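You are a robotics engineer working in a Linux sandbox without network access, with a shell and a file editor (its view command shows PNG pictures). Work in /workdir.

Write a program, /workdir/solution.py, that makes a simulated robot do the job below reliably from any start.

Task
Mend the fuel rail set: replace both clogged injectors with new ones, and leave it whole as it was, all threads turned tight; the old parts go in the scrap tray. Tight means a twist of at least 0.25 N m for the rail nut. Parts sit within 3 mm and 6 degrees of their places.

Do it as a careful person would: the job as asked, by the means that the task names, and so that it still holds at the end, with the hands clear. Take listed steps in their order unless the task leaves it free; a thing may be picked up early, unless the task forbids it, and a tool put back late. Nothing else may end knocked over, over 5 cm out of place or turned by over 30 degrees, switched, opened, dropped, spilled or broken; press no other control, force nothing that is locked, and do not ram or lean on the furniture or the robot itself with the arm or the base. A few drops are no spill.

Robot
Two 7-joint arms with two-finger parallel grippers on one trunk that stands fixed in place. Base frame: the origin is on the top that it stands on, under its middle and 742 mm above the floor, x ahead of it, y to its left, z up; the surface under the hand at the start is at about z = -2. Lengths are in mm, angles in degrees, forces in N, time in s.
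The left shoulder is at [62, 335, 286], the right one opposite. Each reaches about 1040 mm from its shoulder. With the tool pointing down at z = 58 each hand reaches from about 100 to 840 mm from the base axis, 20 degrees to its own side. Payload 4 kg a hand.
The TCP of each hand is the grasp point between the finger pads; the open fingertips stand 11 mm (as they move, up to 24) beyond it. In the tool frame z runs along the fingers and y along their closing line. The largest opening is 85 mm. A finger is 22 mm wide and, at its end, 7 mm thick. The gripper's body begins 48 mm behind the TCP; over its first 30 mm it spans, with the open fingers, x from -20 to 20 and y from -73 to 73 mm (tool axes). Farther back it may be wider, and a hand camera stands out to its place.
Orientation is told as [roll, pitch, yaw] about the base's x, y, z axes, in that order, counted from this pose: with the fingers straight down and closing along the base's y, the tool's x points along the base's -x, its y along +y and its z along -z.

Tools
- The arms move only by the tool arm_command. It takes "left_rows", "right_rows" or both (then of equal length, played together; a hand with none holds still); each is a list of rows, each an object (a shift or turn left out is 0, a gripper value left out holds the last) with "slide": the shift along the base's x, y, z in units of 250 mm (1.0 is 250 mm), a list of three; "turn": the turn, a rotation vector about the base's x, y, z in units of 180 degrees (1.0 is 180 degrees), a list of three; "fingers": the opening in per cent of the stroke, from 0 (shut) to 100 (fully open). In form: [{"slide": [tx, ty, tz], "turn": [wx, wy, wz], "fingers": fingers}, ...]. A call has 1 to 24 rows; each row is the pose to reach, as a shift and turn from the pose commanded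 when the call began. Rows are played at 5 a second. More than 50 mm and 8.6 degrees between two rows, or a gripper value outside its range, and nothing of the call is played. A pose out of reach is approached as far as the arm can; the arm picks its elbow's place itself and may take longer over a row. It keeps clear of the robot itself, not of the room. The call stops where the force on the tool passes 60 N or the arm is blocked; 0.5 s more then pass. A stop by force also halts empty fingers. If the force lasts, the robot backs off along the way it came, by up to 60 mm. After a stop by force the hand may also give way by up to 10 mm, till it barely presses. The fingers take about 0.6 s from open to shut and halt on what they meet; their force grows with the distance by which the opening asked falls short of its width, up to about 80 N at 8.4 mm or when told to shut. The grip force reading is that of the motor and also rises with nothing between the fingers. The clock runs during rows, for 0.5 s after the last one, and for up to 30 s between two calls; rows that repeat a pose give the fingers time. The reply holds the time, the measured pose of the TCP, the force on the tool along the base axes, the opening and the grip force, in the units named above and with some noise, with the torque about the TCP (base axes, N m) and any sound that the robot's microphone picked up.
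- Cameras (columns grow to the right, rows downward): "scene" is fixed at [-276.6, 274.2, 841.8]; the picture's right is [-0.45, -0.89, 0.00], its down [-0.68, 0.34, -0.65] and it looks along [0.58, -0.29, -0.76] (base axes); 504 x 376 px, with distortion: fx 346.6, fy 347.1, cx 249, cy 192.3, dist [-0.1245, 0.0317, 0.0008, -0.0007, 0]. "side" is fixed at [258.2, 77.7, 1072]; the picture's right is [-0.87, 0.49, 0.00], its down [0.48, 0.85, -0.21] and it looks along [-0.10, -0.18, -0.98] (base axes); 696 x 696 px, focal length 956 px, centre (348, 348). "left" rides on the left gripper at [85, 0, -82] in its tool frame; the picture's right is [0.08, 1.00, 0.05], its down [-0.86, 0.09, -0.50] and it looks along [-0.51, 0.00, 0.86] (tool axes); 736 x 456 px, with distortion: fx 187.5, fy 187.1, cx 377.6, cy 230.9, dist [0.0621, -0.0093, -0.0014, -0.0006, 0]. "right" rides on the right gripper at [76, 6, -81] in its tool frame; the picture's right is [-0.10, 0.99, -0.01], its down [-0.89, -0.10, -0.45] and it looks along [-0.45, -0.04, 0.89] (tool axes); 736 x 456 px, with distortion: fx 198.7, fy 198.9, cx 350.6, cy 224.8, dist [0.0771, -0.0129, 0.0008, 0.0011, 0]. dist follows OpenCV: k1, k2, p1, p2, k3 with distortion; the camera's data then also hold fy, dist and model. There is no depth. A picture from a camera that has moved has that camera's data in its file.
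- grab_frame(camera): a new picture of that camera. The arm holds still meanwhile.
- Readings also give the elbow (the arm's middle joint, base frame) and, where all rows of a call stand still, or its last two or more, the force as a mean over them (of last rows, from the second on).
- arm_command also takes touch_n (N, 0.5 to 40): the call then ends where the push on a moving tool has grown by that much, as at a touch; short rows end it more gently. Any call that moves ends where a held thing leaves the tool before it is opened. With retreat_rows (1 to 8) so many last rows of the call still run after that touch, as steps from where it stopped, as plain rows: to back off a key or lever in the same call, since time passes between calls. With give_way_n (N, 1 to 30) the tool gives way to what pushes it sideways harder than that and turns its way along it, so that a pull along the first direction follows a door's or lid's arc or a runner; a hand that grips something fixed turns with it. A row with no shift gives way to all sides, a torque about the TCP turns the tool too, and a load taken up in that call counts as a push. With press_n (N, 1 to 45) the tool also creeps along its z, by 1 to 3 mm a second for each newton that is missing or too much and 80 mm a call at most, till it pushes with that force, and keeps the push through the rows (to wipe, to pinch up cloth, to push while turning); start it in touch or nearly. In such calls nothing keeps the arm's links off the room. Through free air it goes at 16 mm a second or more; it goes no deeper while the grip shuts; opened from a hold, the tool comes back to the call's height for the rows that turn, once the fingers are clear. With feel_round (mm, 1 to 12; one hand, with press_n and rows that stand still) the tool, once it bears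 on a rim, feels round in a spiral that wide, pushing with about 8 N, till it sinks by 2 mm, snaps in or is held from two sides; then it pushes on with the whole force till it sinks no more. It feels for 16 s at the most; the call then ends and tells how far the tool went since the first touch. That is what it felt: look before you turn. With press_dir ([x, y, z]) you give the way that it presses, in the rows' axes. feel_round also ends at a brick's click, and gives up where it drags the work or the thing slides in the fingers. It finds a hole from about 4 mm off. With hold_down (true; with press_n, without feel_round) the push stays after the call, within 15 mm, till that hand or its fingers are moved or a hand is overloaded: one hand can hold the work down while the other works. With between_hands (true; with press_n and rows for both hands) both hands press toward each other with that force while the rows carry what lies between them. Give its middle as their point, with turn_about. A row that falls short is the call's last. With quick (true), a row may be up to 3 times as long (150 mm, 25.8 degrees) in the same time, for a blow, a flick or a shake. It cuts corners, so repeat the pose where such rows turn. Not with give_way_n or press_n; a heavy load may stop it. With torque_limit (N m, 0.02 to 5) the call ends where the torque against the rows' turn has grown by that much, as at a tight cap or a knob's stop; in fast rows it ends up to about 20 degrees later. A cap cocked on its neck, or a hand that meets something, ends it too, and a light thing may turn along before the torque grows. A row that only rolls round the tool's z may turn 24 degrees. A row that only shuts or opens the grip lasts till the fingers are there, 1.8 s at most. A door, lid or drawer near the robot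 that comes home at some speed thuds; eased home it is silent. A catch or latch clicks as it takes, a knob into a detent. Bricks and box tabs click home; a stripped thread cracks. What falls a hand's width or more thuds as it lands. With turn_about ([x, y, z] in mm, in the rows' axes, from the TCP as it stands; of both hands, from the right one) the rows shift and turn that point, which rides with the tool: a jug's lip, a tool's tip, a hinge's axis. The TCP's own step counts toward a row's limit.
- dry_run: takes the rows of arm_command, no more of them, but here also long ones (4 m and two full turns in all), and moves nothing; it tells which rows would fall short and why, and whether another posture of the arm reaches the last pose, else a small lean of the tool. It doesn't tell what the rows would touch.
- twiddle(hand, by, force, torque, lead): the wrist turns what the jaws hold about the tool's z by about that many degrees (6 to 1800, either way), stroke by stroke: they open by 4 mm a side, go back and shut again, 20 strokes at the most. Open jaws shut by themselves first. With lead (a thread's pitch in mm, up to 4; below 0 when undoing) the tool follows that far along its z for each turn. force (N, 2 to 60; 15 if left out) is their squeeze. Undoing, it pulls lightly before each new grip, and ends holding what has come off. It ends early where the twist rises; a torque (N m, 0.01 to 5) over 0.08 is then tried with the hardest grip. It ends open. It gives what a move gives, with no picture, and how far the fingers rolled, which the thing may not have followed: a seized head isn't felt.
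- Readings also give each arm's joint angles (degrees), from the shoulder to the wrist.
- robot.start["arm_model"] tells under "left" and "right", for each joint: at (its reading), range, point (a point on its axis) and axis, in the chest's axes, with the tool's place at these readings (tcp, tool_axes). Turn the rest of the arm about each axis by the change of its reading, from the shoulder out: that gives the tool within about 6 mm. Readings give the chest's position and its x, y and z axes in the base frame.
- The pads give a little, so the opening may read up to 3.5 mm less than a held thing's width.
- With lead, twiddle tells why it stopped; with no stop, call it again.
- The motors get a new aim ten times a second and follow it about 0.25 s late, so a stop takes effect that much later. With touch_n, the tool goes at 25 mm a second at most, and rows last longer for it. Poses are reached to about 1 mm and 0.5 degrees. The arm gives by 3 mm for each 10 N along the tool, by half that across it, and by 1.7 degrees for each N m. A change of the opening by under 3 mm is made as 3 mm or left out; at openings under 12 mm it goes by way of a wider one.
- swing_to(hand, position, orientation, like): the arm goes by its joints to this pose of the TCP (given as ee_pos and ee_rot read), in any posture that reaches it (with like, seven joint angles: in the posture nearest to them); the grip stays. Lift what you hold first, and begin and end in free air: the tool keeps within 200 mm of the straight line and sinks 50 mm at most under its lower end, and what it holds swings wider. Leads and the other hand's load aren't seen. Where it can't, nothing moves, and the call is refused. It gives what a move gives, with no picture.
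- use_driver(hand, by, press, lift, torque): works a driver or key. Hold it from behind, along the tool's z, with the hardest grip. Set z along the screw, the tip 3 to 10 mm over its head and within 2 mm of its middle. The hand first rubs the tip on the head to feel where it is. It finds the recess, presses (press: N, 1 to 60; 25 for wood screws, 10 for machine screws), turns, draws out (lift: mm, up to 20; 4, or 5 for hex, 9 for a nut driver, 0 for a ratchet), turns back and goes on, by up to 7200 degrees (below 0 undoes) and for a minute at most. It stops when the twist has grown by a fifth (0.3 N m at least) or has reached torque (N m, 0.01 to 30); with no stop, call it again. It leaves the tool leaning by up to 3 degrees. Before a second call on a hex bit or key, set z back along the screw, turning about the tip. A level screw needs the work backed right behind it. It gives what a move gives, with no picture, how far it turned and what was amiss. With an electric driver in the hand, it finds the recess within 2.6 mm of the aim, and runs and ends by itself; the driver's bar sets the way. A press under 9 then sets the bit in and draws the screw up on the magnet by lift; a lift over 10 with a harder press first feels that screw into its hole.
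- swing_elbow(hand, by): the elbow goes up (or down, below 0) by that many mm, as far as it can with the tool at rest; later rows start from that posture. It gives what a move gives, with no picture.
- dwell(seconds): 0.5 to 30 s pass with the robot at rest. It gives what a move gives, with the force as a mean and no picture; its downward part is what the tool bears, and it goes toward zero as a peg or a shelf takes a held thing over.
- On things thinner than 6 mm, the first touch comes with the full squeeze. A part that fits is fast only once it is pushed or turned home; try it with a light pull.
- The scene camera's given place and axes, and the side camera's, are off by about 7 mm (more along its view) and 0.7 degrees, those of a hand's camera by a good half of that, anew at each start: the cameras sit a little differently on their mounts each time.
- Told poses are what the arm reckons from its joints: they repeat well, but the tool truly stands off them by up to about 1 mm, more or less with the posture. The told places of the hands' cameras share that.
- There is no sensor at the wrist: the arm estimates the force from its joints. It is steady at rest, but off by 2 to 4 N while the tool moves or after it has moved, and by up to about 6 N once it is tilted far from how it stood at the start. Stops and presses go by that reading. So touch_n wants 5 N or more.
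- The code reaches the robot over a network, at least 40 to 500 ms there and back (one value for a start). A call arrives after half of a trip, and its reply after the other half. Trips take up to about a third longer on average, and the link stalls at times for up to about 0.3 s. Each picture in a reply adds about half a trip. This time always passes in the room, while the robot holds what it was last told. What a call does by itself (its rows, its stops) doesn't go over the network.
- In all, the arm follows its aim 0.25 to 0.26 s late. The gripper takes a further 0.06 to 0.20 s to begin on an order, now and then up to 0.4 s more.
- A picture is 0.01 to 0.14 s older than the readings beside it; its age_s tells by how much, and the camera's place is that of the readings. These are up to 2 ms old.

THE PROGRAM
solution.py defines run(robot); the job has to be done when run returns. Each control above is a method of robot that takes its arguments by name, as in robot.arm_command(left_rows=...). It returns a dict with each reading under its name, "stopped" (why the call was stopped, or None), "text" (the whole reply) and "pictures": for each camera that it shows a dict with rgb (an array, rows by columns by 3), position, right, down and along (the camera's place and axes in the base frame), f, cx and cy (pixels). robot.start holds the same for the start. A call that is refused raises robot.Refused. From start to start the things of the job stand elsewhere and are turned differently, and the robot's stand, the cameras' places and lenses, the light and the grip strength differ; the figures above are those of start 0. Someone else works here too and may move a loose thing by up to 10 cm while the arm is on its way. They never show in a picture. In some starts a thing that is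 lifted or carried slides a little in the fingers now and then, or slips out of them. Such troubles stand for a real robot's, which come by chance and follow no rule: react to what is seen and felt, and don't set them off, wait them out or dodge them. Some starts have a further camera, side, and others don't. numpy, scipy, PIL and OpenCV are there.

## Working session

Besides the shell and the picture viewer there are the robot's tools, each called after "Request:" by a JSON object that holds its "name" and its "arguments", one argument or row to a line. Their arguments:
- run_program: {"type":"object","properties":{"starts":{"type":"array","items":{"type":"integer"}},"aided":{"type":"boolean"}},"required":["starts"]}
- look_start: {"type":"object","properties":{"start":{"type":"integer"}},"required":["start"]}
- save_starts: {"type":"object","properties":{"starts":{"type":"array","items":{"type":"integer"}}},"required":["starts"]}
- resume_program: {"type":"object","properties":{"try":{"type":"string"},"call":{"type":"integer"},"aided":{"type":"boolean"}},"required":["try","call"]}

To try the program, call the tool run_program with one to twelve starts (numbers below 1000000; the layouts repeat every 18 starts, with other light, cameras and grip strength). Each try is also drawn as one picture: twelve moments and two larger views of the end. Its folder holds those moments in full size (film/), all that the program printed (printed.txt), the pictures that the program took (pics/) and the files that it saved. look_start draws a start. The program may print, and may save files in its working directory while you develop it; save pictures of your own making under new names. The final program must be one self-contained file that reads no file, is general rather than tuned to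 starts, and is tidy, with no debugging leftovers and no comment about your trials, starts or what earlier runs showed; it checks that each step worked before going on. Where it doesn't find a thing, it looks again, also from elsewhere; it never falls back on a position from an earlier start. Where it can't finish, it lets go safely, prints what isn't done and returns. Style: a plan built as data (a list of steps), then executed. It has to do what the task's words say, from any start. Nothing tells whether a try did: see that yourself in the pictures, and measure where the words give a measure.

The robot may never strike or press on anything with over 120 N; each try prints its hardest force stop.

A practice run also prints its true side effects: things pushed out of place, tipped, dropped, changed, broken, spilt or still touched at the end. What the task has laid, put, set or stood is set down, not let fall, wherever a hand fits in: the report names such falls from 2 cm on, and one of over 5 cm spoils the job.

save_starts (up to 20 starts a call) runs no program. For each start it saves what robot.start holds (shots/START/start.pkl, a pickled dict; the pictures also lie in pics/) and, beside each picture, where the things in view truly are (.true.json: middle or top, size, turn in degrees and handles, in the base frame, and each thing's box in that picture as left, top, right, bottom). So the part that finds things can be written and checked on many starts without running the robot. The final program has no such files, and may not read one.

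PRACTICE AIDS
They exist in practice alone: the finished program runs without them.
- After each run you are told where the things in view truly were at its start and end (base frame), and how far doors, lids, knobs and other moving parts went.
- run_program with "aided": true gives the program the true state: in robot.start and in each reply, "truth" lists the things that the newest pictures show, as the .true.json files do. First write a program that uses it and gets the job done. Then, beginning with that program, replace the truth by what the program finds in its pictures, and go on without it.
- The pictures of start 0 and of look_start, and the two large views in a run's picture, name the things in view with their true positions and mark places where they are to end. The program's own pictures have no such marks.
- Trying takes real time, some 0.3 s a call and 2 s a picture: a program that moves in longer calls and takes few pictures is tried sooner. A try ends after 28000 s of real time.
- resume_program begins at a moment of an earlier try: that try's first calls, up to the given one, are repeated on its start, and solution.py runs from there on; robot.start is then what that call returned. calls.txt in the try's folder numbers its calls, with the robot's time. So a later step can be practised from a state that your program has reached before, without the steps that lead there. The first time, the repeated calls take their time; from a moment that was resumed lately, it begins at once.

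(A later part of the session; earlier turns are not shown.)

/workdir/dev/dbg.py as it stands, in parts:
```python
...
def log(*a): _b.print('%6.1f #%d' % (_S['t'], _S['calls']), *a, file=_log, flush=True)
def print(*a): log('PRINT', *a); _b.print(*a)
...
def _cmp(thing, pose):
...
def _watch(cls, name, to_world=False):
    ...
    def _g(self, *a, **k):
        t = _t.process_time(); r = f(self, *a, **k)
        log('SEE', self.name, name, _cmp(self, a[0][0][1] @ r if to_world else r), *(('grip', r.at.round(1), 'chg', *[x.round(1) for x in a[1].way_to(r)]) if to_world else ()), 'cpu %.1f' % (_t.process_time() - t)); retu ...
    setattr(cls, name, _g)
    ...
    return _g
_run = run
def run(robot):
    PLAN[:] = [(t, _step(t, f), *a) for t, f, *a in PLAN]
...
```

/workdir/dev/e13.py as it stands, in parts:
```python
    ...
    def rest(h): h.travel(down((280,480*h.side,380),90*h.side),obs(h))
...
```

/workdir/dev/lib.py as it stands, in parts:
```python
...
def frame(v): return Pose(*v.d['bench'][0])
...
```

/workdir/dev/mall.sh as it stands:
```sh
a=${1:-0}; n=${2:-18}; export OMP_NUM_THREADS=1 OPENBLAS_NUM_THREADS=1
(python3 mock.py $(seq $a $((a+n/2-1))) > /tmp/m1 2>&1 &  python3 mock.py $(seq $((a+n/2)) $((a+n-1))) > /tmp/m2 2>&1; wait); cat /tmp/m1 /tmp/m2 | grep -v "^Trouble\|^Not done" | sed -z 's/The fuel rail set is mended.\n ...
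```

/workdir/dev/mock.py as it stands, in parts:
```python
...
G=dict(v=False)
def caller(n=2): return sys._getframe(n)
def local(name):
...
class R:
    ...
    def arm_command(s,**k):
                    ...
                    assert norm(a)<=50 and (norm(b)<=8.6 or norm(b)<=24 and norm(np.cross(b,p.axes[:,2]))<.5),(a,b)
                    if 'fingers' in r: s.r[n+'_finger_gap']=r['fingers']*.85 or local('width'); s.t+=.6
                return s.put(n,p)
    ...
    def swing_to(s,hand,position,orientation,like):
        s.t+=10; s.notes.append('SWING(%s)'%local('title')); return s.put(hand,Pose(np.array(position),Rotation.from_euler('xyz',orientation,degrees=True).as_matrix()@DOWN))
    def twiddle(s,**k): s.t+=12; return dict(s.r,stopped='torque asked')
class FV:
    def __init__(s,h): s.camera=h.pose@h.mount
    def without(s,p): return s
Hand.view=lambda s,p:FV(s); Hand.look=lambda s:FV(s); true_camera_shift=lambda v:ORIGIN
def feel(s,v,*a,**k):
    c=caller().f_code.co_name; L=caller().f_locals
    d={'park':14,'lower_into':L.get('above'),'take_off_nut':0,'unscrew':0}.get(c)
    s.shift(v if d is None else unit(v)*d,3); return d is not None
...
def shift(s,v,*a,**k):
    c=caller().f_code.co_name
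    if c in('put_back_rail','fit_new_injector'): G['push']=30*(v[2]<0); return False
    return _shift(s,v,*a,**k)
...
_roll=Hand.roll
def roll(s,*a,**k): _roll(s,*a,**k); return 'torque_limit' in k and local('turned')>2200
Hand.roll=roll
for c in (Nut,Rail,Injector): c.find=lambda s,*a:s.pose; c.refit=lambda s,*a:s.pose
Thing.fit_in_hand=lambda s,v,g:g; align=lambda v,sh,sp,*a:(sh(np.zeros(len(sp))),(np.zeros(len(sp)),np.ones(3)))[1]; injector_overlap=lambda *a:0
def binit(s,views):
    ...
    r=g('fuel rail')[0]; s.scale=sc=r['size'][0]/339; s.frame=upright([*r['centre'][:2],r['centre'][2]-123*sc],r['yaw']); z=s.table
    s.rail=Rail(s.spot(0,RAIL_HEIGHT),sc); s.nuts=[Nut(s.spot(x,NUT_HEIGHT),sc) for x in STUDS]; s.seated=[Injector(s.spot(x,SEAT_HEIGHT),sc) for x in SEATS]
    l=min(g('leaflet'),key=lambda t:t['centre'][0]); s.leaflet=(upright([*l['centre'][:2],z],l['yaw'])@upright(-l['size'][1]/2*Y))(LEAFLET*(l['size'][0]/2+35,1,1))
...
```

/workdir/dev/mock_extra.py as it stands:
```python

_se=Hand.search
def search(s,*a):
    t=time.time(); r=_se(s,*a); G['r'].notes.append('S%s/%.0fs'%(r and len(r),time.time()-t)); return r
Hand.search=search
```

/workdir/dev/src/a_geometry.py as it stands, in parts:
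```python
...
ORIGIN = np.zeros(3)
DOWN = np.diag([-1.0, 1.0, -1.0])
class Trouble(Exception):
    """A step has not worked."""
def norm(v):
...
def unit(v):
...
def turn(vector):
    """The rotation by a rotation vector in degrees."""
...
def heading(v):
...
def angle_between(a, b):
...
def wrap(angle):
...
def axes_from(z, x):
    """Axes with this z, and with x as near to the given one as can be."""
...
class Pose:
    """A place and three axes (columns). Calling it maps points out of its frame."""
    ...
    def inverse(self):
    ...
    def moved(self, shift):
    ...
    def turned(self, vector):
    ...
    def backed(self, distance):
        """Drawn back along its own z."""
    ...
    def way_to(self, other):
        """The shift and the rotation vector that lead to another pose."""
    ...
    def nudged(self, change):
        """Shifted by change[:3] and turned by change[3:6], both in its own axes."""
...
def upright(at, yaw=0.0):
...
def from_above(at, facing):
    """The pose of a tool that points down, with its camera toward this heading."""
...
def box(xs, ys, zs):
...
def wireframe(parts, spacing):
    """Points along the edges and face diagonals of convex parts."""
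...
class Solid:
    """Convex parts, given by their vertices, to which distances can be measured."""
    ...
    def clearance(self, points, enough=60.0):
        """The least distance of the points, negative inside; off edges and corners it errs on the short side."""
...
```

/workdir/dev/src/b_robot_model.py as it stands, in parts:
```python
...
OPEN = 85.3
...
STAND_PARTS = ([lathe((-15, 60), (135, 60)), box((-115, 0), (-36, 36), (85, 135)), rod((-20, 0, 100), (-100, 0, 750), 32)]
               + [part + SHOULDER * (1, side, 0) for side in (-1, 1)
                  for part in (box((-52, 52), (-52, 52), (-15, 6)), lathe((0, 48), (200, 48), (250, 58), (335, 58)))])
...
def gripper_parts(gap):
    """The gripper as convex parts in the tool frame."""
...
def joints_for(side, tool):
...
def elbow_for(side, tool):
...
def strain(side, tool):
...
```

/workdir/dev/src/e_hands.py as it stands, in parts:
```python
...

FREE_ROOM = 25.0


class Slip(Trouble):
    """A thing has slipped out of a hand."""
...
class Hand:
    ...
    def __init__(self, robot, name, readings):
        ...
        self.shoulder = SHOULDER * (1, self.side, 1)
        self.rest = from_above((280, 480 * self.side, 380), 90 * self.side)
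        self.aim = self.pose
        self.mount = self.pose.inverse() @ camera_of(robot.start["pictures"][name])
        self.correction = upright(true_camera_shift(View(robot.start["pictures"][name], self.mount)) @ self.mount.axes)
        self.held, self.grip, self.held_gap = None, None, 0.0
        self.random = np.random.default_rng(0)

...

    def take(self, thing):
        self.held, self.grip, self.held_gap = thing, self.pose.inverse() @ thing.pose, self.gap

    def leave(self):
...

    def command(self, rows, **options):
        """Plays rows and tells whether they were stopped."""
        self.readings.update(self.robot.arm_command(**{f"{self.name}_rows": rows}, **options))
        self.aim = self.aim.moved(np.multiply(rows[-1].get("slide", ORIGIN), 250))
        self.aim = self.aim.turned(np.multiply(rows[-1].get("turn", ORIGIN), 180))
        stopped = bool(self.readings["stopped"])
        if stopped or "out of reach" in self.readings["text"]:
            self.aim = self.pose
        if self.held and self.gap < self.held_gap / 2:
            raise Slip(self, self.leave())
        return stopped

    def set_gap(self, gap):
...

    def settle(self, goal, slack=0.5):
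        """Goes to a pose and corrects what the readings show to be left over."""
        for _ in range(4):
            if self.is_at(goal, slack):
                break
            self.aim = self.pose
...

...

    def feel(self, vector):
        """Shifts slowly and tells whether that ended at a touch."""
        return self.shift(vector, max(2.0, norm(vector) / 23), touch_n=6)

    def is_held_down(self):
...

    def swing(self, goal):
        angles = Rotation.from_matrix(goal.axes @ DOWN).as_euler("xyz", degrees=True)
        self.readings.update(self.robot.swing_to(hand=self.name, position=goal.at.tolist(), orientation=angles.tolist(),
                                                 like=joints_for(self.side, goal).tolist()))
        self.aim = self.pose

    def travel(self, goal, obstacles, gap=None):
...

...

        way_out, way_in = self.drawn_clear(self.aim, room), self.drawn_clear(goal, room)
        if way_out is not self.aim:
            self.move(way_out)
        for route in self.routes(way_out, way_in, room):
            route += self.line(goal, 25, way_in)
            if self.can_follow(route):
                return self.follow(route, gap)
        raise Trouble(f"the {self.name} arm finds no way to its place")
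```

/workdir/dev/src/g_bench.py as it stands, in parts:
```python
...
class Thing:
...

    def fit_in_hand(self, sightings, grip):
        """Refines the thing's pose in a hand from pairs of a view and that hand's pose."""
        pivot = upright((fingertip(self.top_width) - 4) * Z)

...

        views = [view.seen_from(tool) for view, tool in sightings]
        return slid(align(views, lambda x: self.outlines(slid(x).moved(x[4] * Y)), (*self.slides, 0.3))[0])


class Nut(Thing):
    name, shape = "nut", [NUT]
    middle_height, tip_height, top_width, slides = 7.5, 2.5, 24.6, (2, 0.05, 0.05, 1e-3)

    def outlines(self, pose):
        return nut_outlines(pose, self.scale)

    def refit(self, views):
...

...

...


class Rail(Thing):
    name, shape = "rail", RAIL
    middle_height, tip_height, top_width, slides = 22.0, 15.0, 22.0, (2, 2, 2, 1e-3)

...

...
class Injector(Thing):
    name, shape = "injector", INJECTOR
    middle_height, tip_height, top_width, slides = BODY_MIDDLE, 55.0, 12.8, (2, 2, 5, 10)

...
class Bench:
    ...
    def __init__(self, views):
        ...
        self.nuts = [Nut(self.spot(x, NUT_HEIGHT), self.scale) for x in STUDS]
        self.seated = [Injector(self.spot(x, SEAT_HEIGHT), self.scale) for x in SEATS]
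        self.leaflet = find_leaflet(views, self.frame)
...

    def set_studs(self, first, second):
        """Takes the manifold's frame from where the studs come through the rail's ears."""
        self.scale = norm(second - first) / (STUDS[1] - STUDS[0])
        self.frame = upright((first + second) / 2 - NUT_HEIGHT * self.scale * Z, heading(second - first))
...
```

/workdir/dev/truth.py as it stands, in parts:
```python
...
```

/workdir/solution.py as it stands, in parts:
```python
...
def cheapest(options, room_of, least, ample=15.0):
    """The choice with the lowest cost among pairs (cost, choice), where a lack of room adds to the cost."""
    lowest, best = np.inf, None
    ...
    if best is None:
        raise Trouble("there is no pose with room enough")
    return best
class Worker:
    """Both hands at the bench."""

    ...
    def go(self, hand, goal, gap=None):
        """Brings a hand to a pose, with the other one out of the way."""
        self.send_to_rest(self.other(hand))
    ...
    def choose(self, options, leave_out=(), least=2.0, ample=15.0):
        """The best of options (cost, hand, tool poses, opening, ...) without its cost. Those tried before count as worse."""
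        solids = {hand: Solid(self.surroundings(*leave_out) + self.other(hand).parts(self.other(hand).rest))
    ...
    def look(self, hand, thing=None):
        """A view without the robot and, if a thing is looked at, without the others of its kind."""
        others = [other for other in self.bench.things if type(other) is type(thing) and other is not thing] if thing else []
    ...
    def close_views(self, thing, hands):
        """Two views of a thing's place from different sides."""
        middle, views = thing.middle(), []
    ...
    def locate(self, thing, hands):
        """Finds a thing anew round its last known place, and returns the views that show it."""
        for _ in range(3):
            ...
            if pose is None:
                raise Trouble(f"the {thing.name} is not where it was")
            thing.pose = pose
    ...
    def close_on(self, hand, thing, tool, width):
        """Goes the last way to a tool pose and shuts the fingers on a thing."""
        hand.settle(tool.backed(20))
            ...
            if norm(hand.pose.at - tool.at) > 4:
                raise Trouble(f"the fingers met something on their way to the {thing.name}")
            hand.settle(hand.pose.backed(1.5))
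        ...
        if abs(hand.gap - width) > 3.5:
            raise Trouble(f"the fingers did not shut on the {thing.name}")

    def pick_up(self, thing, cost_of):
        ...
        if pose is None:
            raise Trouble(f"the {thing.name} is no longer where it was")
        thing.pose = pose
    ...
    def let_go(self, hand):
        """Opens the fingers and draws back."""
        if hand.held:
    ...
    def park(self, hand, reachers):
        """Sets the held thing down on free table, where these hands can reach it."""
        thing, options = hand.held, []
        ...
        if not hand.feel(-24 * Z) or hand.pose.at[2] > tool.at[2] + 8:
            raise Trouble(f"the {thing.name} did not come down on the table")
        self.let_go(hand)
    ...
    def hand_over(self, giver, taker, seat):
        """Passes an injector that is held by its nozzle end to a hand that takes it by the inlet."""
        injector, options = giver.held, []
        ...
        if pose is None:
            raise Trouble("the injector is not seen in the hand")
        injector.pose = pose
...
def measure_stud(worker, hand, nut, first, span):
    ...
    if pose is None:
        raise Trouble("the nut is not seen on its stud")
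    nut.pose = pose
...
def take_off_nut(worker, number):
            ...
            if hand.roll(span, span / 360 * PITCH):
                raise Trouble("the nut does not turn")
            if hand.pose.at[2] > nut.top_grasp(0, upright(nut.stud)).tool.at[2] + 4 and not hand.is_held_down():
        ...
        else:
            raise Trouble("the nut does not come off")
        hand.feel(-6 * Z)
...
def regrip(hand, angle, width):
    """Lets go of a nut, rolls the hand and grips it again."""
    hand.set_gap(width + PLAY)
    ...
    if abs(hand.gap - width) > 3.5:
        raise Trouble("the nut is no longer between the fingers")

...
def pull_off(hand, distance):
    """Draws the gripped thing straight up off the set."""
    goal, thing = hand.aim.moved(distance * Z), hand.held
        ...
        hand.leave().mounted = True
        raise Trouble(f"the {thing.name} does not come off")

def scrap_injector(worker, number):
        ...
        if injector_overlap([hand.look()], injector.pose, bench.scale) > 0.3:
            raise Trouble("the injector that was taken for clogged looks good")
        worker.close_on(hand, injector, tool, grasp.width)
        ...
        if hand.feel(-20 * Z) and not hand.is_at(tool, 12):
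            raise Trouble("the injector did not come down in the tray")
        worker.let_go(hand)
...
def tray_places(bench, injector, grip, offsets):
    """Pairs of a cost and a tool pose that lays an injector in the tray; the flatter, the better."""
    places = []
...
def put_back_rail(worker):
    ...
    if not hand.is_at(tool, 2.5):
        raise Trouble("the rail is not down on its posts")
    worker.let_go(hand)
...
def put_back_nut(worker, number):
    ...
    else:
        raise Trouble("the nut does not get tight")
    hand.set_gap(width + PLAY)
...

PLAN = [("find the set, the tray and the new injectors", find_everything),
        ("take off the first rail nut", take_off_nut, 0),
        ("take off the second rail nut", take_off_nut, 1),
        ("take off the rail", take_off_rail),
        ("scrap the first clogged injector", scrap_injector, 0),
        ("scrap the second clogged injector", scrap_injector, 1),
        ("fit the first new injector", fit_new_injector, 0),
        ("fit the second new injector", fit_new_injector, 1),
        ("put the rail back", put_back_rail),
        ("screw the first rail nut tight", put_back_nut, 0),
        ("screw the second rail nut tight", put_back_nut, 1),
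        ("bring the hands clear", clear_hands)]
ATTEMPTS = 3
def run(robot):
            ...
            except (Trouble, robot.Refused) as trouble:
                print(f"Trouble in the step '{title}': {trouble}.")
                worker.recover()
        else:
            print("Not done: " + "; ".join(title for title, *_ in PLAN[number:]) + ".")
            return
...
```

```bash
cd /workdir/dev; cp -r src src_017; python3 - <<'E'
import re
def sub(f,a,b,cnt=1):
    p='src/'+f; s=open(p).read(); assert s.count(a)>=1,(f,a); open(p,'w').write(s.replace(a,b) if cnt==0 else s.replace(a,b,cnt))
f='e_hands.py'
sub(f,'FREE_ROOM = 25.0\n','FREE_ROOM = 25.0\nTOUCH = 10.0\nGIVE = 0.3\n')
sub(f,'from_above((280, 480 * self.side, 380), 90 * self.side)','from_above((370, 540 * self.side, 380), 60 * self.side)')
sub(f,'''        self.held, self.grip, self.held_gap = None, None, 0.0
''','''        self.held, self.hold, self.held_gap, self.snapped = None, None, 0.0, False
        self.grip = self.first_grip = self.grip_bias = None
''')
sub(f,'''    def take(self, thing):
        self.held, self.grip, self.held_gap = thing, self.pose.inverse() @ thing.pose, self.gap
''','''    def take(self, thing, hold="top"):
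        self.held, self.hold, self.held_gap = thing, hold, self.gap
        self.grip = self.first_grip = self.pose.inverse() @ thing.pose
        self.grip_bias = upright(ORIGIN)

    def see_grip(self, view):
        return self.held.fit_in_hand([view.seen_from(self.pose)], self.first_grip)

    def know_grip(self, grip, view):
        """Takes a better measure of the grip, and notes by how much the hand's own view is off it."""
        self.grip = self.first_grip = grip
        self.grip_bias = self.see_grip(view).inverse() @ grip

    def check_grip(self):
        """Looks how the held thing sits in the fingers now."""
        self.grip = self.see_grip(self.look()) @ self.grip_bias

    def tool_for_load(self, pose):
        """The tool pose that brings the held thing to a pose."""
        return pose @ self.grip.inverse()
''')
sub(f,'''        self.readings.update(self.robot.arm_command(**{f"{self.name}_rows": rows}, **options))
        self.aim = self.aim.moved(np.multiply(rows[-1].get("slide", ORIGIN), 250))
        self.aim = self.aim.turned(np.multiply(rows[-1].get("turn", ORIGIN), 180))
        stopped = bool(self.readings["stopped"])
        if stopped or "out of reach" in self.readings["text"]:
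            self.aim = self.pose
        if self.held and self.gap < self.held_gap / 2:
            raise Slip(self, self.leave())
        return stopped
''','''        aim = self.aim.moved(np.multiply(rows[-1].get("slide", ORIGIN), 250))
        aim = aim.turned(np.multiply(rows[-1].get("turn", ORIGIN), 180))
        self.note(self.robot.arm_command(**{f"{self.name}_rows": rows}, **options), aim)
        return bool(self.readings["stopped"])
''')
sub(f,'''    def command(self, rows, **options):
''','''    def note(self, reply, aim=None):
        """Takes in the reply to a call that moved this arm."""
        self.readings.update(reply)
        fell_short = "out of reach" in reply["text"]
        self.aim = self.pose if aim is None or reply["stopped"] or fell_short else aim
        self.snapped = self.heard("snap") or self.snapped and not self.heard("pop")
        if self.held and (self.gap < self.held_gap / 2 or "left the tool" in reply["text"]):
            raise Slip(self, self.leave())
        if fell_short:
            raise Trouble(f"the {self.name} arm cannot reach its place")

    def command(self, rows, **options):
''')
sub(f,'''    def settle(self, goal, slack=0.5):
        """Goes to a pose and corrects what the readings show to be left over."""
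        for _ in range(4):
            if self.is_at(goal, slack):
''','''    def settle(self, goal):
        """Goes to a pose and corrects what the readings show to be left over."""
        for slack in (0.4, 0.8, 1.0):
            if self.is_at(goal, slack):
''')
sub(f,'''    def feel(self, vector):
        """Shifts slowly and tells whether that ended at a touch."""
        return self.shift(vector, max(2.0, norm(vector) / 23), touch_n=6)
''','''    def feel(self, vector, force=TOUCH):
        """Shifts slowly and tells whether that ended at a touch. A touch counts once it is felt twice."""
        end, way, first_touch = self.aim.at + vector, unit(vector), None
        while self.shift(vector, max(2.0, norm(vector) / 23), touch_n=force):
            vector = way * ((end - self.aim.at) @ way)
            if vector @ way < GIVE * force + 1 or first_touch is not None and norm(self.aim.at - first_touch) < 1:
                return True
            first_touch = self.aim.at
        return False

    def press(self, force):
        """Pushes down until a snap is heard or the force is reached, and eases off."""
        for _ in range(12):
            if self.snapped or self.push >= force or self.shift(-2 * Z):
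                break
        self.shift(max(self.push, 0) * GIVE * Z)
''')
sub(f,'''    def swing(self, goal):
        angles = Rotation.from_matrix(goal.axes @ DOWN).as_euler("xyz", degrees=True)
        self.readings.update(self.robot.swing_to(hand=self.name, position=goal.at.tolist(), orientation=angles.tolist(),
                                                 like=joints_for(self.side, goal).tolist()))
        self.aim = self.pose
''','''    def raise_elbow(self):
        """Brings the elbow back up, where routes expect it, if it has wandered off."""
        if norm(self.read("elbow") - elbow_for(self.side, self.pose)) > 130:
            self.note(self.robot.swing_elbow(hand=self.name, by=400))

    def is_wound_up(self):
        joints = self.read("joint angles")
        return abs(joints[0]) > 145 or abs(joints - joints_for(self.side, self.pose)).max() > 120

    def unwind(self):
        """From rest, goes by the joints to the posture that routes expect there."""
        angles = Rotation.from_matrix(self.rest.axes @ DOWN).as_euler("xyz", degrees=True)
        self.note(self.robot.swing_to(hand=self.name, position=self.rest.at.tolist(), orientation=angles.tolist(),
                                      like=joints_for(self.side, self.rest).tolist()))
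''')
sub(f,'''        way_out, way_in = self.drawn_clear(self.aim, room), self.drawn_clear(goal, room)
        if way_out is not self.aim:
            self.move(way_out)
        for route in self.routes(way_out, way_in, room):
            route += self.line(goal, 25, way_in)
            if self.can_follow(route):
                return self.follow(route, gap)
''','''        if room(goal) < -3:
            raise Trouble(f"there is no room for the {self.name} hand at its place")
        way_out, way_in = self.drawn_clear(self.aim, room), self.drawn_clear(goal, room)
        if way_out is not self.aim:
            self.move(way_out)
        self.raise_elbow()
        self.aim = self.pose
        for route in self.routes(way_out, way_in, room):
            route += self.line(goal, 25, way_in)
            if self.can_follow(route):
                self.follow(route, gap)
                self.raise_elbow()
                return
''')

f='g_bench.py'
sub(f,'''    def fit_in_hand(self, sightings, grip):
        """Refines the thing's pose in a hand from pairs of a view and that hand's pose."""
''','''    def homes(self):
        """The poses in which it may go back on the set."""
        return [self.home]

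    def fit_in_hand(self, views, grip):
        """Refines the thing's pose in a hand from views that are given in the tool frame."""
''')
sub(f,'''        views = [view.seen_from(tool) for view, tool in sightings]
        return slid(align(views, lambda x: self.outlines(slid(x).moved(x[4] * Y)), (*self.slides, 0.3))[0])
''','''        count = None if len(views) > 1 else self.sure_outlines
        return slid(align(views, lambda x: self.outlines(slid(x).moved(x[4] * Y))[:count], (*self.slides, 0.3))[0])
''')
sub(f,'''    name, shape = "nut", [NUT]
''','''    name, shape, sure_outlines = "nut", [NUT], 2
''')
sub(f,'''    name, shape = "rail", RAIL
''','''    name, shape, sure_outlines = "rail", RAIL, 1
''')
sub(f,'''    name, shape = "injector", INJECTOR
''','''    name, shape, sure_outlines = "injector", INJECTOR, 1
''')
sub(f,'''    def outlines(self, pose):
        return nut_outlines(pose, self.scale)
''','''    def homes(self):
        return [upright(self.home.at, yaw) for yaw in range(0, 360, 20)]

    def outlines(self, pose):
        return nut_outlines(pose, self.scale)
''')
sub(f,'''    def set_studs(self, first, second):
        """Takes the manifold's frame from where the studs come through the rail's ears."""
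''','''    def fit_to_studs(self):
        """Takes the manifold's frame from where the studs were seen to come through the rail's ears."""
        first, second = self.studs
''')
sub(f,'''        self.seated = [Injector(''','''        self.studs = [nut.pose.at for nut in self.nuts]
        self.seated = [Injector(''')
E
cat > src/h_worker.py <<'E'
# ---------------------------------------------------------------- looking, taking and putting down

SURVEY = [((280, 130, 380), 75), ((260, 130, 380), -165), ((280, 480, 380), 90)]
WIDER_SURVEY = [((200, 60, 300), 170), ((420, 330, 400), 0), ((150, 560, 300), -10), ((330, 0, 420), 0)]
UNSEEN_SPACE = [box((130, 900), (-450, 450), (-10, 160)), box((380, 900), (-450, 450), (-10, 310))]
PLAY = 12.0
MAY_BE_MOVED = 120.0
DETOUR = 4.0


def cheapest(options, room_of, least, ample=15.0):
    """The choice with the lowest cost among pairs (cost, choice), where a lack of room adds to the cost."""
    lowest, best = np.inf, None
    for cost, choice in sorted(options, key=lambda option: option[0]):
        if cost >= lowest:
            break
        room = room_of(choice)
        cost += 4 * max(0.0, (ample - room) / (ample - least)) ** 2
        if room >= least and cost < lowest:
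            lowest, best = cost, choice
    if best is None:
        raise Trouble("there is no pose with room enough")
    return best


class Worker:
    """Both hands at the bench."""

    def __init__(self, robot):
        readings = dict(robot.start)
        self.hands = [Hand(robot, name, readings) for name in ("left", "right")]
        self.views = [self.past_robot(hand, hand.view(robot.start["pictures"][hand.name])) for hand in self.hands]
        self.bench, self.tried = None, []

    def other(self, hand):
        return self.hands[hand is self.hands[0]]

    def holder_of(self, thing):
        return next((hand for hand in self.hands if hand.held is thing), None)

    def surroundings(self, *leave_out):
        held = [hand.held for hand in self.hands]
        return STAND_PARTS + (self.bench.parts([*held, *leave_out]) if self.bench else UNSEEN_SPACE)

    def travel(self, hand, goal, gap=None):
        table = box((-300, 1200), (-1200, 1200), (-99, self.bench.table if self.bench else 0))
        obstacles = Solid(self.surroundings() + self.other(hand).parts() + [table])
        hand.travel(goal, obstacles, gap)
        if hand.is_wound_up():
            hand.travel(hand.rest, obstacles)
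            hand.unwind()
            hand.travel(goal, obstacles)

    def send_to_rest(self, hand):
        if not hand.is_at(hand.rest, 10):
            self.travel(hand, hand.rest)

    def go(self, hand, goal, gap=None):
        """Brings a hand to a pose, with the other one out of the way."""
        self.send_to_rest(self.other(hand))
        self.travel(hand, goal, gap)

    def choose(self, options, leave_out=(), least=2.0, ample=15.0):
        """The best of options (cost, hand, tool poses, opening, ...) without its cost. Those tried before count as worse."""
        solids = {hand: Solid(self.surroundings(*leave_out) + self.other(hand).parts(self.other(hand).rest))
                  for hand in self.hands}
        gauge = functools.cache(lambda hand, gap: hand.gauge(solids[hand], gap))

        def cost_of(cost, hand, poses):
            tried = sum(user is hand and norm(pose.at - poses[0].at) < 10 and abs(pose.axes - poses[0].axes).max() < 0.2
                        for user, pose in self.tried)
            return cost + max(strain(hand.side, pose) for pose in poses) + tried

        choice = cheapest([(cost_of(*option[:3]), option[1:]) for option in options],
                          lambda choice: min(map(gauge(choice[0], choice[2]), choice[1])), least, ample)
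        self.tried.append((choice[0], choice[1][0]))
        return choice

    def past_robot(self, hand, view):
        return view.without(STAND_PARTS + hand.arm_parts() + self.other(hand).parts())

    def look(self, hand, thing=None):
        """A view without the robot and, if a thing is looked at, without the others of its kind."""
        others = [other for other in self.bench.things if type(other) is type(thing) and other is not thing] if thing else []
        return self.past_robot(hand, hand.look()).without(part for other in others for part in other.parts())

    def survey(self, spots):
        views = []
        for hand, (place, facing) in itertools.product(self.hands, spots):
            self.go(hand, from_above(np.multiply(place, (1, hand.side, 1)), facing * hand.side), OPEN)
            views.append(self.look(hand))
        return views

    def close_views(self, thing, hands):
        """Two views of a thing's place from different sides."""
        middle, views = thing.middle(), []
        blockers = Solid(self.surroundings(thing))
        poses = [(distance / 100 + norm(tilt) / 25, from_above(middle, facing).turned(tilt).backed(distance))
                 for facing in range(0, 360, 30) for distance in (75, 120, 170, 230)
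                 for tilt in [ORIGIN] + [25 * turn(Z * way) @ X for way in range(0, 360, 90)]]
        for _ in range(2):
            options = []
            for hand, (cost, pose) in itertools.product(hands, poses):
                eye = pose(hand.mount.at)
                if all(angle_between(eye - middle, view.camera.at - middle) > 28 for view in views):
                    cost += 3 * (blockers.clearance(np.linspace(middle + 12 * Z, eye, 30)) < 2)
                    cost += hand.reach_to(middle) / 600 + norm(hand.aim.way_to(pose)[1]) / 500
                    options.append((cost, hand, [pose], OPEN))
            hand, (pose,), _ = self.choose(options, least=10, ample=45)
            self.go(hand, pose, OPEN)
            views.append(self.look(hand, thing))
            hands = [hand]
        return views

    def locate(self, thing):
        """Finds a thing anew round its last known place, and returns the views that show it."""
        for _ in range(3):
            views, before = self.close_views(thing, self.hands), thing.middle()
            pose = thing.find(views, MAY_BE_MOVED)
            if pose is None:
                raise Trouble(f"the {thing.name} is not where it was")
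            thing.pose = pose
            if norm(thing.middle() - before) < 35:
                break
        return views

    def close_on(self, hand, thing, tool, width):
        """Goes the last way to a tool pose and shuts the fingers on a thing."""
        hand.settle(tool.backed(20))
        if hand.feel(tool.at - hand.aim.at):
            if norm(hand.pose.at - tool.at) > 4:
                raise Trouble(f"the fingers met something on their way to the {thing.name}")
            hand.settle(hand.pose.backed(1.5))
        hand.set_gap(0)
        if not -3.5 < hand.gap - width < 8:
            raise Trouble(f"the fingers did not shut on the {thing.name}")

    def pick_up(self, thing, cost_of=lambda hand, hold, grip: 0.0):
        """Takes a loose thing by the best grasp, with cost_of added, and returns the hand."""
        views = self.locate(thing)

        def choose(keep=None):
            options = []
            for hand, grasp in itertools.product(self.hands, thing.grasps(self.bench.table)):
                poses = [grasp.tool.backed(distance) for distance in (0, 20, 40)]
                cost = grasp.cost + cost_of(hand, grasp.hold, grasp.tool.inverse() @ thing.pose)
                options.append((cost - (hand is keep and hand.is_at(poses[-1], 10)), hand, poses, grasp.width + PLAY, grasp))
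            return self.choose(options, [thing], least=-1, ample=8)

        hand, poses, gap, grasp = choose()
        self.go(hand, poses[-1], gap)
        pose = thing.refit(views + [self.look(hand, thing)])
        if pose is None:
            raise Trouble(f"the {thing.name} is no longer where it was")
        thing.pose = pose
        self.tried.pop()
        hand, poses, gap, grasp = choose(hand)
        if not hand.is_at(poses[-1], 10) or abs(hand.gap - gap) > 3:
            self.go(hand, poses[-1], gap)
        self.close_on(hand, thing, grasp.tool, grasp.width)
        hand.take(thing, grasp.hold)
        hand.move(hand.aim.moved(30 * Z), 8)
        return hand

    def fetch(self, thing):
        """Gets a thing into a hand that holds it by its top and can bring it home, and returns that hand."""
        def ease(hand, grips):
            return min(strain(hand.side, home @ grip.inverse()) for home in thing.homes() for grip in grips)

        top_grips = [thing.top_grasp(facing, upright(ORIGIN)).tool.inverse() for facing in range(0, 360, 30)]
        as_taker = {hand: ease(hand, top_grips) for hand in self.hands}

        def cost_of(hand, hold, grip):
            if hold == "top":
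                return min(DETOUR, ease(hand, [grip]) + (thing.taker is self.other(hand)))
            return min(DETOUR, as_taker[self.other(hand)]) if hold == "nozzle" else DETOUR

        for _ in range(4):
            hand = self.holder_of(thing) or self.pick_up(thing, cost_of)
            if cost_of(hand, hand.hold, hand.grip) >= DETOUR:
                self.park(hand, self.hands)
            elif hand.hold == "nozzle":
                return self.hand_over(hand, self.other(hand))
            else:
                return hand
        raise Trouble(f"no hand can bring the {thing.name} to its place")

    def let_go(self, hand):
        """Opens the fingers and draws back."""
        if hand.held:
            hand.leave()
        hand.set_gap(min(hand.gap + PLAY, OPEN))
        hand.move(hand.aim.backed(35), 12)

    def park(self, hand, reachers):
        """Sets the held thing down on free table, where these hands can reach it."""
        thing, options = hand.held, []
        lying = Pose(ORIGIN, thing.pose.axes)
        lying = lying.moved(-thing.middle(lying) * (1, 1, 0) - np.vstack(thing.parts(lying))[:, 2].min() * Z)
        footprint, room_at = wireframe([np.vstack(thing.parts(lying))], 30), self.bench.free_room([thing])
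        for place in box(range(120, 640, 25), range(-450, 451, 25), (self.bench.table,)):
            if room_at(place[None]) > 35 and all(250 < user.reach_to(place) < 660 for user in reachers):
                for yaw in range(0, 360, 15 if thing is self.bench.rail else 45):
                    room, tool = room_at(upright(place, yaw)(footprint)), hand.tool_for_load(upright(place, yaw) @ lying)
                    if room > 15:
                        cost = norm(place - hand.aim.at) / 600 + abs(wrap(yaw)) / 400 + max(0, 3 - room / 20) ** 2
                        options.append((cost, hand, [tool], hand.gap + PLAY))
        tool = self.choose(options, least=10, ample=40)[1][0]
        self.go(hand, tool.moved(18 * Z))
        hand.check_grip()  # DEV
        if not hand.feel(-30 * Z) or hand.pose.at[2] > tool.at[2] + 10:
            raise Trouble(f"the {thing.name} did not come down on the table")
        self.let_go(hand)

    def lower_home(self, hand, above, slack, offsets, force=TOUCH):
        """Brings the held thing home and lowers it to within slack of its height; where it lands higher, tries beside."""
        thing, options = hand.held, []
        for home in thing.homes():
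            tool = hand.tool_for_load(home).moved((above + 10) * Z)
            options.append((abs(joints_for(hand.side, tool)[6]) / 200, hand, [tool], hand.gap + PLAY, home))
        _, (hover,), _, home = self.choose(options, least=-3, ample=3)
        self.go(hand, hover)
        for dx, dy, yaw in offsets:
            hand.check_grip()
            tool = hand.tool_for_load(home)
            hand.settle(tool.nudged((dx, dy, 0, 0, 0, yaw)).moved(above * Z))
            hand.feel(-(above + 8) * Z, force)
            if hand.pose.at[2] < tool.at[2] + slack:
                return
            hand.shift((tool.at[2] + above - hand.pose.at[2]) * Z)
        raise Trouble(f"the {thing.name} does not go into its place")

    def meeting_poses(self, giver, taker, facings):
        """Where one hand holds out its injector and the other takes it by the inlet, and with which of the facings."""
        injector, options = giver.held, []
        for place, toward, rise, roll in itertools.product(((280, 0, 290), (330, 0, 380), (230, 0, 330), (400, 0, 450)),
                                                           (70, 90, 110, 130), (15, 35, 55, 75), range(0, 360, 20)):
            axis = turn(Z * toward * taker.side) @ turn(Y * -rise) @ X
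            pose = Pose(np.array(place, float), axes_from(axis, Z) @ turn(Z * roll))
            giving = giver.tool_for_load(pose)
            cost = strain(giver.side, giving)
            if cost < 2:
                for facing, extra in facings.items():
                    taking = injector.top_grasp(facing, pose).tool
                    options.append((cost + extra + strain(taker.side, taking), (giving, taking, facing)))
        room = {hand: hand.gauge(Solid(self.surroundings()), OPEN / 2) for hand in self.hands}
        return cheapest(options, lambda choice: min(room[giver](choice[0]), room[taker](choice[1])), 25, 50)

    def hand_over(self, giver, taker):
        """Passes an injector that is held by its nozzle end to a hand that takes it by the inlet."""
        injector = giver.held
        facings = {facing: strain(taker.side, injector.top_grasp(facing, injector.home).tool) + (wrap(facing + 90) / 60) ** 2
                   for facing in range(0, 360, 15)}
        giving, taking, facing = self.meeting_poses(giver, taker, {facing: cost for facing, cost in facings.items()
                                                                   if cost < min(facings.values()) + 1})
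        self.go(giver, giving)
        self.travel(taker, taking.backed(30), injector.top_width + 2 * PLAY)
        injector.pose = giver.pose @ giver.grip
        pose = injector.refit([self.look_between(hand) for hand in (taker, giver)])
        if pose is None:
            raise Trouble("the injector is not seen in the hand")
        injector.pose = pose
        giver.take(injector, giver.hold)
        grasp = injector.top_grasp(facing)
        self.close_on(taker, injector, grasp.tool, grasp.width)
        taker.take(injector)
        self.let_go(giver)
        views = [self.look_between(hand) for hand in (taker, giver)]
        expected = injector.top_grasp(facing, upright(ORIGIN)).tool.inverse()
        taker.know_grip(injector.fit_in_hand([view.seen_from(taker.pose) for view in views], expected), views[0])
        return taker

    def look_between(self, hand):
        other = self.other(hand)
        return hand.look().without(other.pose.place(gripper_parts(other.gap)))

    def recover(self, trouble):
        """Draws the hands back from whatever they were at, and notes where a thing that slipped will have landed."""
        if isinstance(trouble, Slip):
            thing = trouble.thing
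            thing.pose = thing.pose.moved((self.bench.table - np.vstack(thing.parts())[:, 2].min()) * Z)
        for hand in sorted(self.hands, key=lambda hand: bool(hand.held)):
            if not hand.is_at(hand.rest, 10):
                if not hand.held:
                    hand.set_gap(min(hand.gap + PLAY / 2, OPEN))
                hand.shift(25 * (Z if hand.held else -hand.aim.axes[:, 2]), 6)
                hand.aim = hand.pose
E
cat > src/i_steps.py <<'E'
# ---------------------------------------------------------------- the steps

PITCH, STROKE, TIGHT = 1.25, 260, 0.45
PUSH_LIMIT = 50.0


def ring_offsets(*radii):
    return [(0, 0, 0)] + [turn(Z * way) @ (radius, 0, 0) for radius in radii for way in (0, 180, 60, 240, 120, 300)]


def find_everything(worker):
    worker.views += worker.survey(SURVEY if len(worker.views) == 2 else WIDER_SURVEY)
    worker.bench = Bench(worker.views)


def choose_stroke(worker, nut):
    """The hand that can best turn a nut on its stud, the heading in the middle of its stroke, and the stroke's span."""
    options = []
    for hand, (span, middle) in itertools.product(worker.hands, ((STROKE, 0), (170, -45), (170, 0), (170, 45))):
        middle += heading(nut.pose.at - hand.shoulder)
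        poses = [nut.top_grasp(middle + span * share, upright(nut.pose.at)).tool for share in np.linspace(-0.5, 0.5, 14)]
        cost = (STROKE - span) / 40 + hand.reach_to(nut.pose.at) / 300
        options.append((cost, hand, poses, nut.top_width + PLAY, middle, span))
    hand, _, _, middle, span = worker.choose(options, [nut, worker.bench.rail], ample=6)
    return hand, middle, span


def look_at_nut(worker, hand, nut, middle, stroke):
    """Finds a nut on its stud from three sides, ends above it where the stroke begins, and returns the views."""
    worker.go(hand, from_above(nut.pose.at + 55 * Z, middle), OPEN)
    views = [worker.look(hand)]
    for angle in (stroke / 2, -stroke):
        hand.roll(angle)
        hand.move(hand.aim)
        views.append(worker.look(hand))
    pose = nut.find(views, 15)
    if pose is None:
        raise Trouble("the nut is not seen on its stud")
    nut.pose = pose
    return views


def grip_nut(worker, hand, nut):
    grasp = nut.top_grasp(heading(hand.aim.axes[:, 0]))
    hand.set_gap(grasp.width + PLAY)
    worker.close_on(hand, nut, grasp.tool, grasp.width)


def regrip_nut(hand, angle):
    """Lets go of a nut, rolls the hand and grips it again."""
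    width = hand.gap
    hand.set_gap(width + PLAY)
    hand.roll(angle)
    hand.set_gap(0)
    if abs(hand.gap - width) > 3.5:
        raise Trouble("the nut is no longer between the fingers")


def unscrew(worker, number):
    bench, nut = worker.bench, worker.bench.nuts[number]
    hand, middle, span = choose_stroke(worker, nut)
    views, covers = look_at_nut(worker, hand, nut, middle, span), [part for each in bench.nuts for part in each.parts()]
    x = align(views, lambda x: rail_outlines(bench.rail.pose.nudged((0, x[0], x[1], 0, 0, x[2])), bench.scale, covers),
              (2, 3, 0.5))[0]
    bench.studs[number] = np.array([*nut.pose.at[:2], bench.spot(0, NUT_HEIGHT).at[2] + x[1]])
    grip_nut(worker, hand, nut)
    grip = nut.top_grasp(0, upright(ORIGIN)).tool.inverse()
    for _ in range(0, 12 * 360, span):
        if hand.roll(span, span / 360 * PITCH):
            raise Trouble("the nut does not turn")
        nut.pose = hand.pose @ grip
        if nut.pose.at[2] > bench.studs[number][2] + 4 and not hand.is_held_down():
            break
        regrip_nut(hand, -span)
    else:
        raise Trouble("the nut does not come off")
    regrip_nut(hand, -span / 2)
    hand.feel(-8 * Z)
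    nut.pose = nut.home = hand.pose @ grip
    hand.take(nut)
    pull_off(hand, 25)


def pull_off(hand, distance):
    """Draws the gripped thing straight up off the set."""
    goal, thing = hand.aim.moved(distance * Z), hand.held
    thing.mounted, thing.taker = False, hand
    hand.shift(distance * Z, 2)
    if not hand.is_at(goal, 5):
        hand.leave().mounted = True
        raise Trouble(f"the {thing.name} does not come off")


def put_aside(worker, thing):
    worker.park(worker.holder_of(thing) or worker.pick_up(thing), [thing.taker])


def take_off_nut(worker, number):
    nut = worker.bench.nuts[number]
    if nut.mounted:
        unscrew(worker, number)
    put_aside(worker, nut)


def reach_for(worker, thing, cost_of):
    """Brings a hand above a thing on the set, ready to grip it. Returns the hand and the grasp."""
    options = [(cost_of(hand), hand, [grasp.tool], grasp.width + PLAY, grasp)
               for hand in worker.hands for grasp in thing.grasps(worker.bench.table)]
    hand, _, gap, grasp = worker.choose(options, [thing])
    worker.go(hand, grasp.tool.backed(35), gap)
    return hand, grasp


def take_off_rail(worker):
    bench, rail = worker.bench, worker.bench.rail
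    if rail.mounted:
        bench.fit_to_studs()
        hand, grasp = reach_for(worker, rail, lambda hand: hand.reach_to(bench.tray.at) / 1000)
        worker.close_on(hand, rail, grasp.tool, grasp.width)
        hand.take(rail)
        hand.check_grip()
        rail.home = hand.pose @ hand.grip
        pull_off(hand, 28)
    put_aside(worker, rail)


def tray_places(bench, injector, grip, offsets):
    """Pairs of a cost and a tool pose that lays an injector in the tray; the flatter, the better."""
    places = []
    for tilt, way, roll in itertools.product((62, 52, 40, 25, 0), range(0, 360, 30), range(0, 360, 45)):
        ahead, across = turn(Z * way) @ bench.tray.axes[:, 0], turn(Z * way) @ bench.tray.axes[:, 1]
        tool = from_above(ORIGIN, heading(ahead) + roll).turned(across * -tilt)
        middle, lowest = injector.middle(tool @ grip), np.vstack(injector.parts(tool @ grip))[:, 2].min()
        cost = (middle[2] - lowest) / 6 + tilt / 100 + 0.5 * abs(tool.axes[2, 1])
        tool = tool.moved(bench.tray.at - middle * (1, 1, 0) + (5 - lowest) * Z)
        places += [(cost + (aside == 0), tool.moved(aside * across)) for aside in offsets]
    return places


def scrap_injector(worker, number):
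    bench = worker.bench
    injector = bench.seated[bench.clogged_seats[number]]
    if injector.mounted:
        places = tray_places(bench, injector, injector.top_grasp(0, upright(ORIGIN)).tool.inverse(), (0,))
        costs = {hand: min(cost + strain(hand.side, tool) for cost, tool in places) for hand in worker.hands}
        hand, grasp = reach_for(worker, injector, costs.get)
        if injector_overlap([hand.look()], injector.pose, bench.scale) > 0.3:
            raise Trouble("the injector that was taken for clogged looks good")
        worker.close_on(hand, injector, grasp.tool, grasp.width)
        hand.take(injector)
        pull_off(hand, 30)
    hand = worker.holder_of(injector) or worker.pick_up(injector)
    tool = worker.choose([(cost, hand, [tool, tool.moved(40 * Z), tool.backed(35)], hand.gap + PLAY)
                          for cost, tool in tray_places(bench, injector, hand.grip, (-24, 24, 0))], least=4, ample=12)[1][0]
    worker.go(hand, tool.moved(60 * Z))
    hand.look()  # DEV
    hand.move(tool.moved(20 * Z))
    if hand.feel(-22 * Z) and not hand.is_at(tool, 12):
        raise Trouble("the injector did not come down in the tray")
    worker.let_go(hand)
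    hand.look()  # DEV


def snap_in(worker, hand):
    """Presses the held injector home in its seat and lets go of it."""
    hand.press(PUSH_LIMIT)
    if not hand.snapped:
        raise Trouble("the injector does not snap into its seat")
    injector = hand.leave()
    injector.pose, injector.mounted = injector.home, True
    worker.let_go(hand)


def look_at_seat(worker, injector):
    """Finds a seated injector's pose from straight above, where its connector stands out."""
    middle, options = injector.middle(), []
    for hand, facing, height in itertools.product(worker.hands, range(0, 360, 20), (120, 150, 190)):
        tool = from_above(ORIGIN, facing)
        tool = tool.moved(middle + height * Z - tool(hand.mount.at))
        shift, vector = hand.aim.way_to(tool)
        options.append((height / 60 + norm(shift) / 300 + norm(vector) / 300, hand, [tool], OPEN))
    hand, (tool,), _ = worker.choose(options, least=10, ample=25)
    worker.go(hand, tool, OPEN)
    views = [hand.look()]
    pose = max((injector.home.turned(Z * yaw) for yaw in range(0, 360, 10)),
               key=lambda pose: injector_overlap(views, pose, injector.scale))
    x = align(views, lambda x: injector.outlines(pose.nudged((x[0], x[1], 0, 0, 0, x[2])))[:1], (3, 3, 15))[0]
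    if injector_overlap(views, pose.nudged((x[0], x[1], 0, 0, 0, x[2])), injector.scale) < 0.5:
        raise Trouble("the new injector is not seen in its seat")
    injector.pose = pose.turned(Z * x[2])


def fit_new_injector(worker, number):
    bench = worker.bench
    injector = bench.spares[number]
    injector.home = bench.spot(SEATS[bench.clogged_seats[number]], SEAT_HEIGHT)
    if not injector.mounted:
        hand = worker.fetch(injector)
        hand.snapped = False
        worker.lower_home(hand, 19, 6, ring_offsets(2.2, 4.2), 15)
        snap_in(worker, hand)
    for slack in (2.5, 3.0, 4.0, 5.0):
        look_at_seat(worker, injector)
        off = injector.pose.way_to(injector.home)[1][2]
        if abs(off) < slack:
            return
        hand, grasp = reach_for(worker, injector, lambda hand: norm(hand.aim.at - injector.pose.at) / 300)
        worker.close_on(hand, injector, grasp.tool, grasp.width)
        hand.take(injector)
        seated = hand.aim
        pull_off(hand, 18)
        worker.lower_home(hand, 19, 6, ring_offsets(2.2, 4.2), 15)
        snap_in(worker, hand)
    raise Trouble("the injector's connector does not point the right way")


def put_back_rail(worker):
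    rail = worker.bench.rail
    if not rail.mounted:
        hand = worker.fetch(rail)
        worker.lower_home(hand, 22, 6, ring_offsets(1.6) + [(0, 0, 0.6), (0, 0, -0.6)] + ring_offsets(3.2))
        hand.snapped = False
        hand.press(20)
        if not hand.is_at(hand.tool_for_load(rail.home), 3.5):
            raise Trouble("the rail is not down on its posts")
        rail.mounted = True
        worker.let_go(hand)


def put_back_nut(worker, number):
    nut = worker.bench.nuts[number]
    if not nut.mounted:
        hand = worker.fetch(nut)
        worker.lower_home(hand, 10, 2, ring_offsets(1.6, 3.0))
        nut.mounted = True
        hand.leave()
        for angle in (80, 160, 160, 160, 160):
            hand.roll(-angle, -angle / 360 * PITCH, torque_limit=0.35)
            regrip_nut(hand, 160)
            if hand.is_held_down():
                break
        worker.let_go(hand)


def tighten_nut(worker, number):
    nut = worker.bench.nuts[number]
    hand, middle, span = choose_stroke(worker, nut)
    look_at_nut(worker, hand, nut, middle, -span)
    grip_nut(worker, hand, nut)
    for _ in range(0, 9 * 360, span):
        if hand.roll(-span, -span / 360 * PITCH, torque_limit=0.35):
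            break
        regrip_nut(hand, span)
    else:
        raise Trouble("the nut does not get tight")
    hand.set_gap(hand.gap + PLAY)
    hand.roll(wrap(middle - heading(hand.aim.axes[:, 0])))
    hand.note(hand.robot.twiddle(hand=hand.name, by=200, force=40, torque=TIGHT, lead=PITCH))
    if "torque asked" not in str(hand.readings["stopped"]):
        raise Trouble("the nut does not get tight")
    worker.let_go(hand)
    look_at_nut(worker, hand, nut, middle, span)
    if nut.pose.at[2] > worker.bench.studs[number][2] + 3:
        raise Trouble("the nut is not down on the rail")


def clear_hands(worker):
    for hand in worker.hands:
        worker.send_to_rest(hand)


PLAN = [("find the set, the tray and the new injectors", find_everything),
        ("take off the first rail nut", take_off_nut, 0),
        ("take off the second rail nut", take_off_nut, 1),
        ("take off the rail", take_off_rail),
        ("scrap the first clogged injector", scrap_injector, 0),
        ("scrap the second clogged injector", scrap_injector, 1),
        ("fit the first new injector", fit_new_injector, 0),
        ("fit the second new injector", fit_new_injector, 1),
        ("put the rail back", put_back_rail),
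        ("put the first rail nut back", put_back_nut, 0),
        ("screw the first rail nut tight", tighten_nut, 0),
        ("put the second rail nut back", put_back_nut, 1),
        ("screw the second rail nut tight", tighten_nut, 1),
        ("bring the hands clear", clear_hands)]
ATTEMPTS = 3


def run(robot):
    worker = Worker(robot)
    for number, (title, step, *arguments) in enumerate(PLAN):
        worker.tried.clear()
        for _ in range(ATTEMPTS):
            try:
                step(worker, *arguments)
                break
            except (Trouble, robot.Refused) as trouble:
                print(f"Trouble in the step '{title}': {trouble}.")
                worker.recover(trouble)
        else:
            print("Not done: " + "; ".join(title for title, *_ in PLAN[number:]) + ".")
            return
    print("The fuel rail set is mended.")
E
python3 - <<'E'
def sub(p,a,b):
    s=open(p).read(); assert a in s,(p,a); open(p,'w').write(s.replace(a,b,1))
p='/workdir/dev/dbg.py'
sub(p,"_cmp(self, a[0][0][1] @ r if to_world else r)","_cmp(self, _S['w'].holder_of(self).pose @ r if to_world else r)")
sub(p,"_run = run\n","""_las = look_at_seat
def look_at_seat(w, inj):
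    _las(w, inj); log('SEE seat', _cmp(inj, inj.pose), 'home yaw %.1f' % heading(inj.home.axes[:, 0]))
_run = run
""")
p='/workdir/dev/mock.py'
sub(p,"    def twiddle(","    def swing_elbow(s,**k): s.notes.append('ELBOW'); return dict(s.r)\n    def twiddle(")
sub(p,"    def without(s,p): return s\n","    def without(s,p): return s\n    def seen_from(s,p): return s\n")
sub(p,"r['fingers']*.85 or local('width')","r['fingers']*.85 or local('width')")
sub(p,"{'park':14,'lower_into':L.get('above')","{'park':18,'lower_home':L.get('above')")
sub(p,"if c in('put_back_rail','fit_new_injector'): G['push']=30*(v[2]<0); return False","if c=='press': G['push']=30*(v[2]<0); s.snapped=True; return False")
sub(p,"return 'torque_limit' in k and local('turned')>2200","return 'torque_limit' in k and caller().f_code.co_name=='tighten_nut' and local('_')>1900")
sub(p,"injector_overlap=lambda *a:0","injector_overlap=lambda *a:float(caller().f_code.co_name=='look_at_seat')")
sub(p,"for x in STUDS]; s.seated","for x in STUDS]; s.studs=[n.pose.at for n in s.nuts]; s.seated")
sub(p,"c.find=lambda s,*a:s.pose;","c.find=lambda s,*a:upright(s.pose.at-(8*Z if s.mounted and local('title').startswith('screw') and s.pose.at[2]>s.home.at[2]-1 and 0 else 0)) if isinstance(s,Nut) else s.pose;")
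E
python3 mock.py 0 2>&1 | tail -32
```

```text
      close_views l c3.5 r50  [-39.7 207.6 161.3] 25
      close_views l c3.7 r55  [-39.7 207.6 161.3] 25
      choose r c2.8 r25 nozzle [ 39.8 174.6  29.4] 27
      choose r c1.8 r25 nozzle [ 39.8 174.6  29.4] 27
      meeting_poses  c0.0 r55  [286.1  -4.5 311.4] 45
      lower_home l c0.5 r17  [241.  -57.8 147.3] 0
      look_at_seat l c2.3 r43  [321.3 -27.7 114.1] 0
      close_views l c1.7 r47  [273.1 151.1 127.2] 0
      close_views l c2.0 r47  [273.1 151.1 127.2] 0
      choose r c2.2 r4 nozzle [289.6 146.3  29. ] 16
      choose r c1.2 r4 nozzle [289.6 146.3  29. ] 16
      meeting_poses  c0.0 r55  [295.4   1.6 315.7] 41
      lower_home l c0.5 r12  [ 252.9 -125.3  147.3] 0
      look_at_seat l c2.3 r40  [333.2 -95.3 114.1] 0
      close_views r c1.5 r41  [ 495.  -325.    93.8] 0
      close_views r c1.7 r41  [ 495.  -325.    93.8] 0
      choose r c0.0 r36 top [ 495.  -325.    36.7] 0
      choose r c-1.0 r36 top [ 495.  -325.    36.7] 0
      lower_home r c0.2 r16  [235. -24. 164.] 0
      close_views r c1.8 r48  [145. -75. 125.] 0
      close_views r c2.0 r54  [145. -75. 125.] 0
      choose l c0.0 r23 top [145.  -75.   24.7] 0
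      choose l c-1.0 r23 top [145.  -75.   24.7] 0
      lower_home l c0.0 r13  [208.9 124.3 174. ] 0
      choose_stroke l c1.1 r13  [208.9 124.3 154. ] 0
Trouble in the step 'screw the first rail nut tight': the nut is not down on the rail.
      choose_stroke r c1.8 r13  [208.9 124.3 154. ] 0
Trouble in the step 'screw the first rail nut tight': the nut is not down on the rail.
      choose_stroke l c2.1 r13  [208.9 124.3 154. ] 0
Trouble in the step 'screw the first rail nut tight': the nut is not down on the rail.
Not done: screw the first rail nut tight; put the second rail nut back; screw the second rail nut tight; bring the hands clear.
      sim 1093 cpu 14 S49/0s S51/3s SWING(fit the first new injector) S63/1s S36/1s SWING(fit the first new injector) S36/1s S38/0s r:nozzle r25 r:nozzle r4
```

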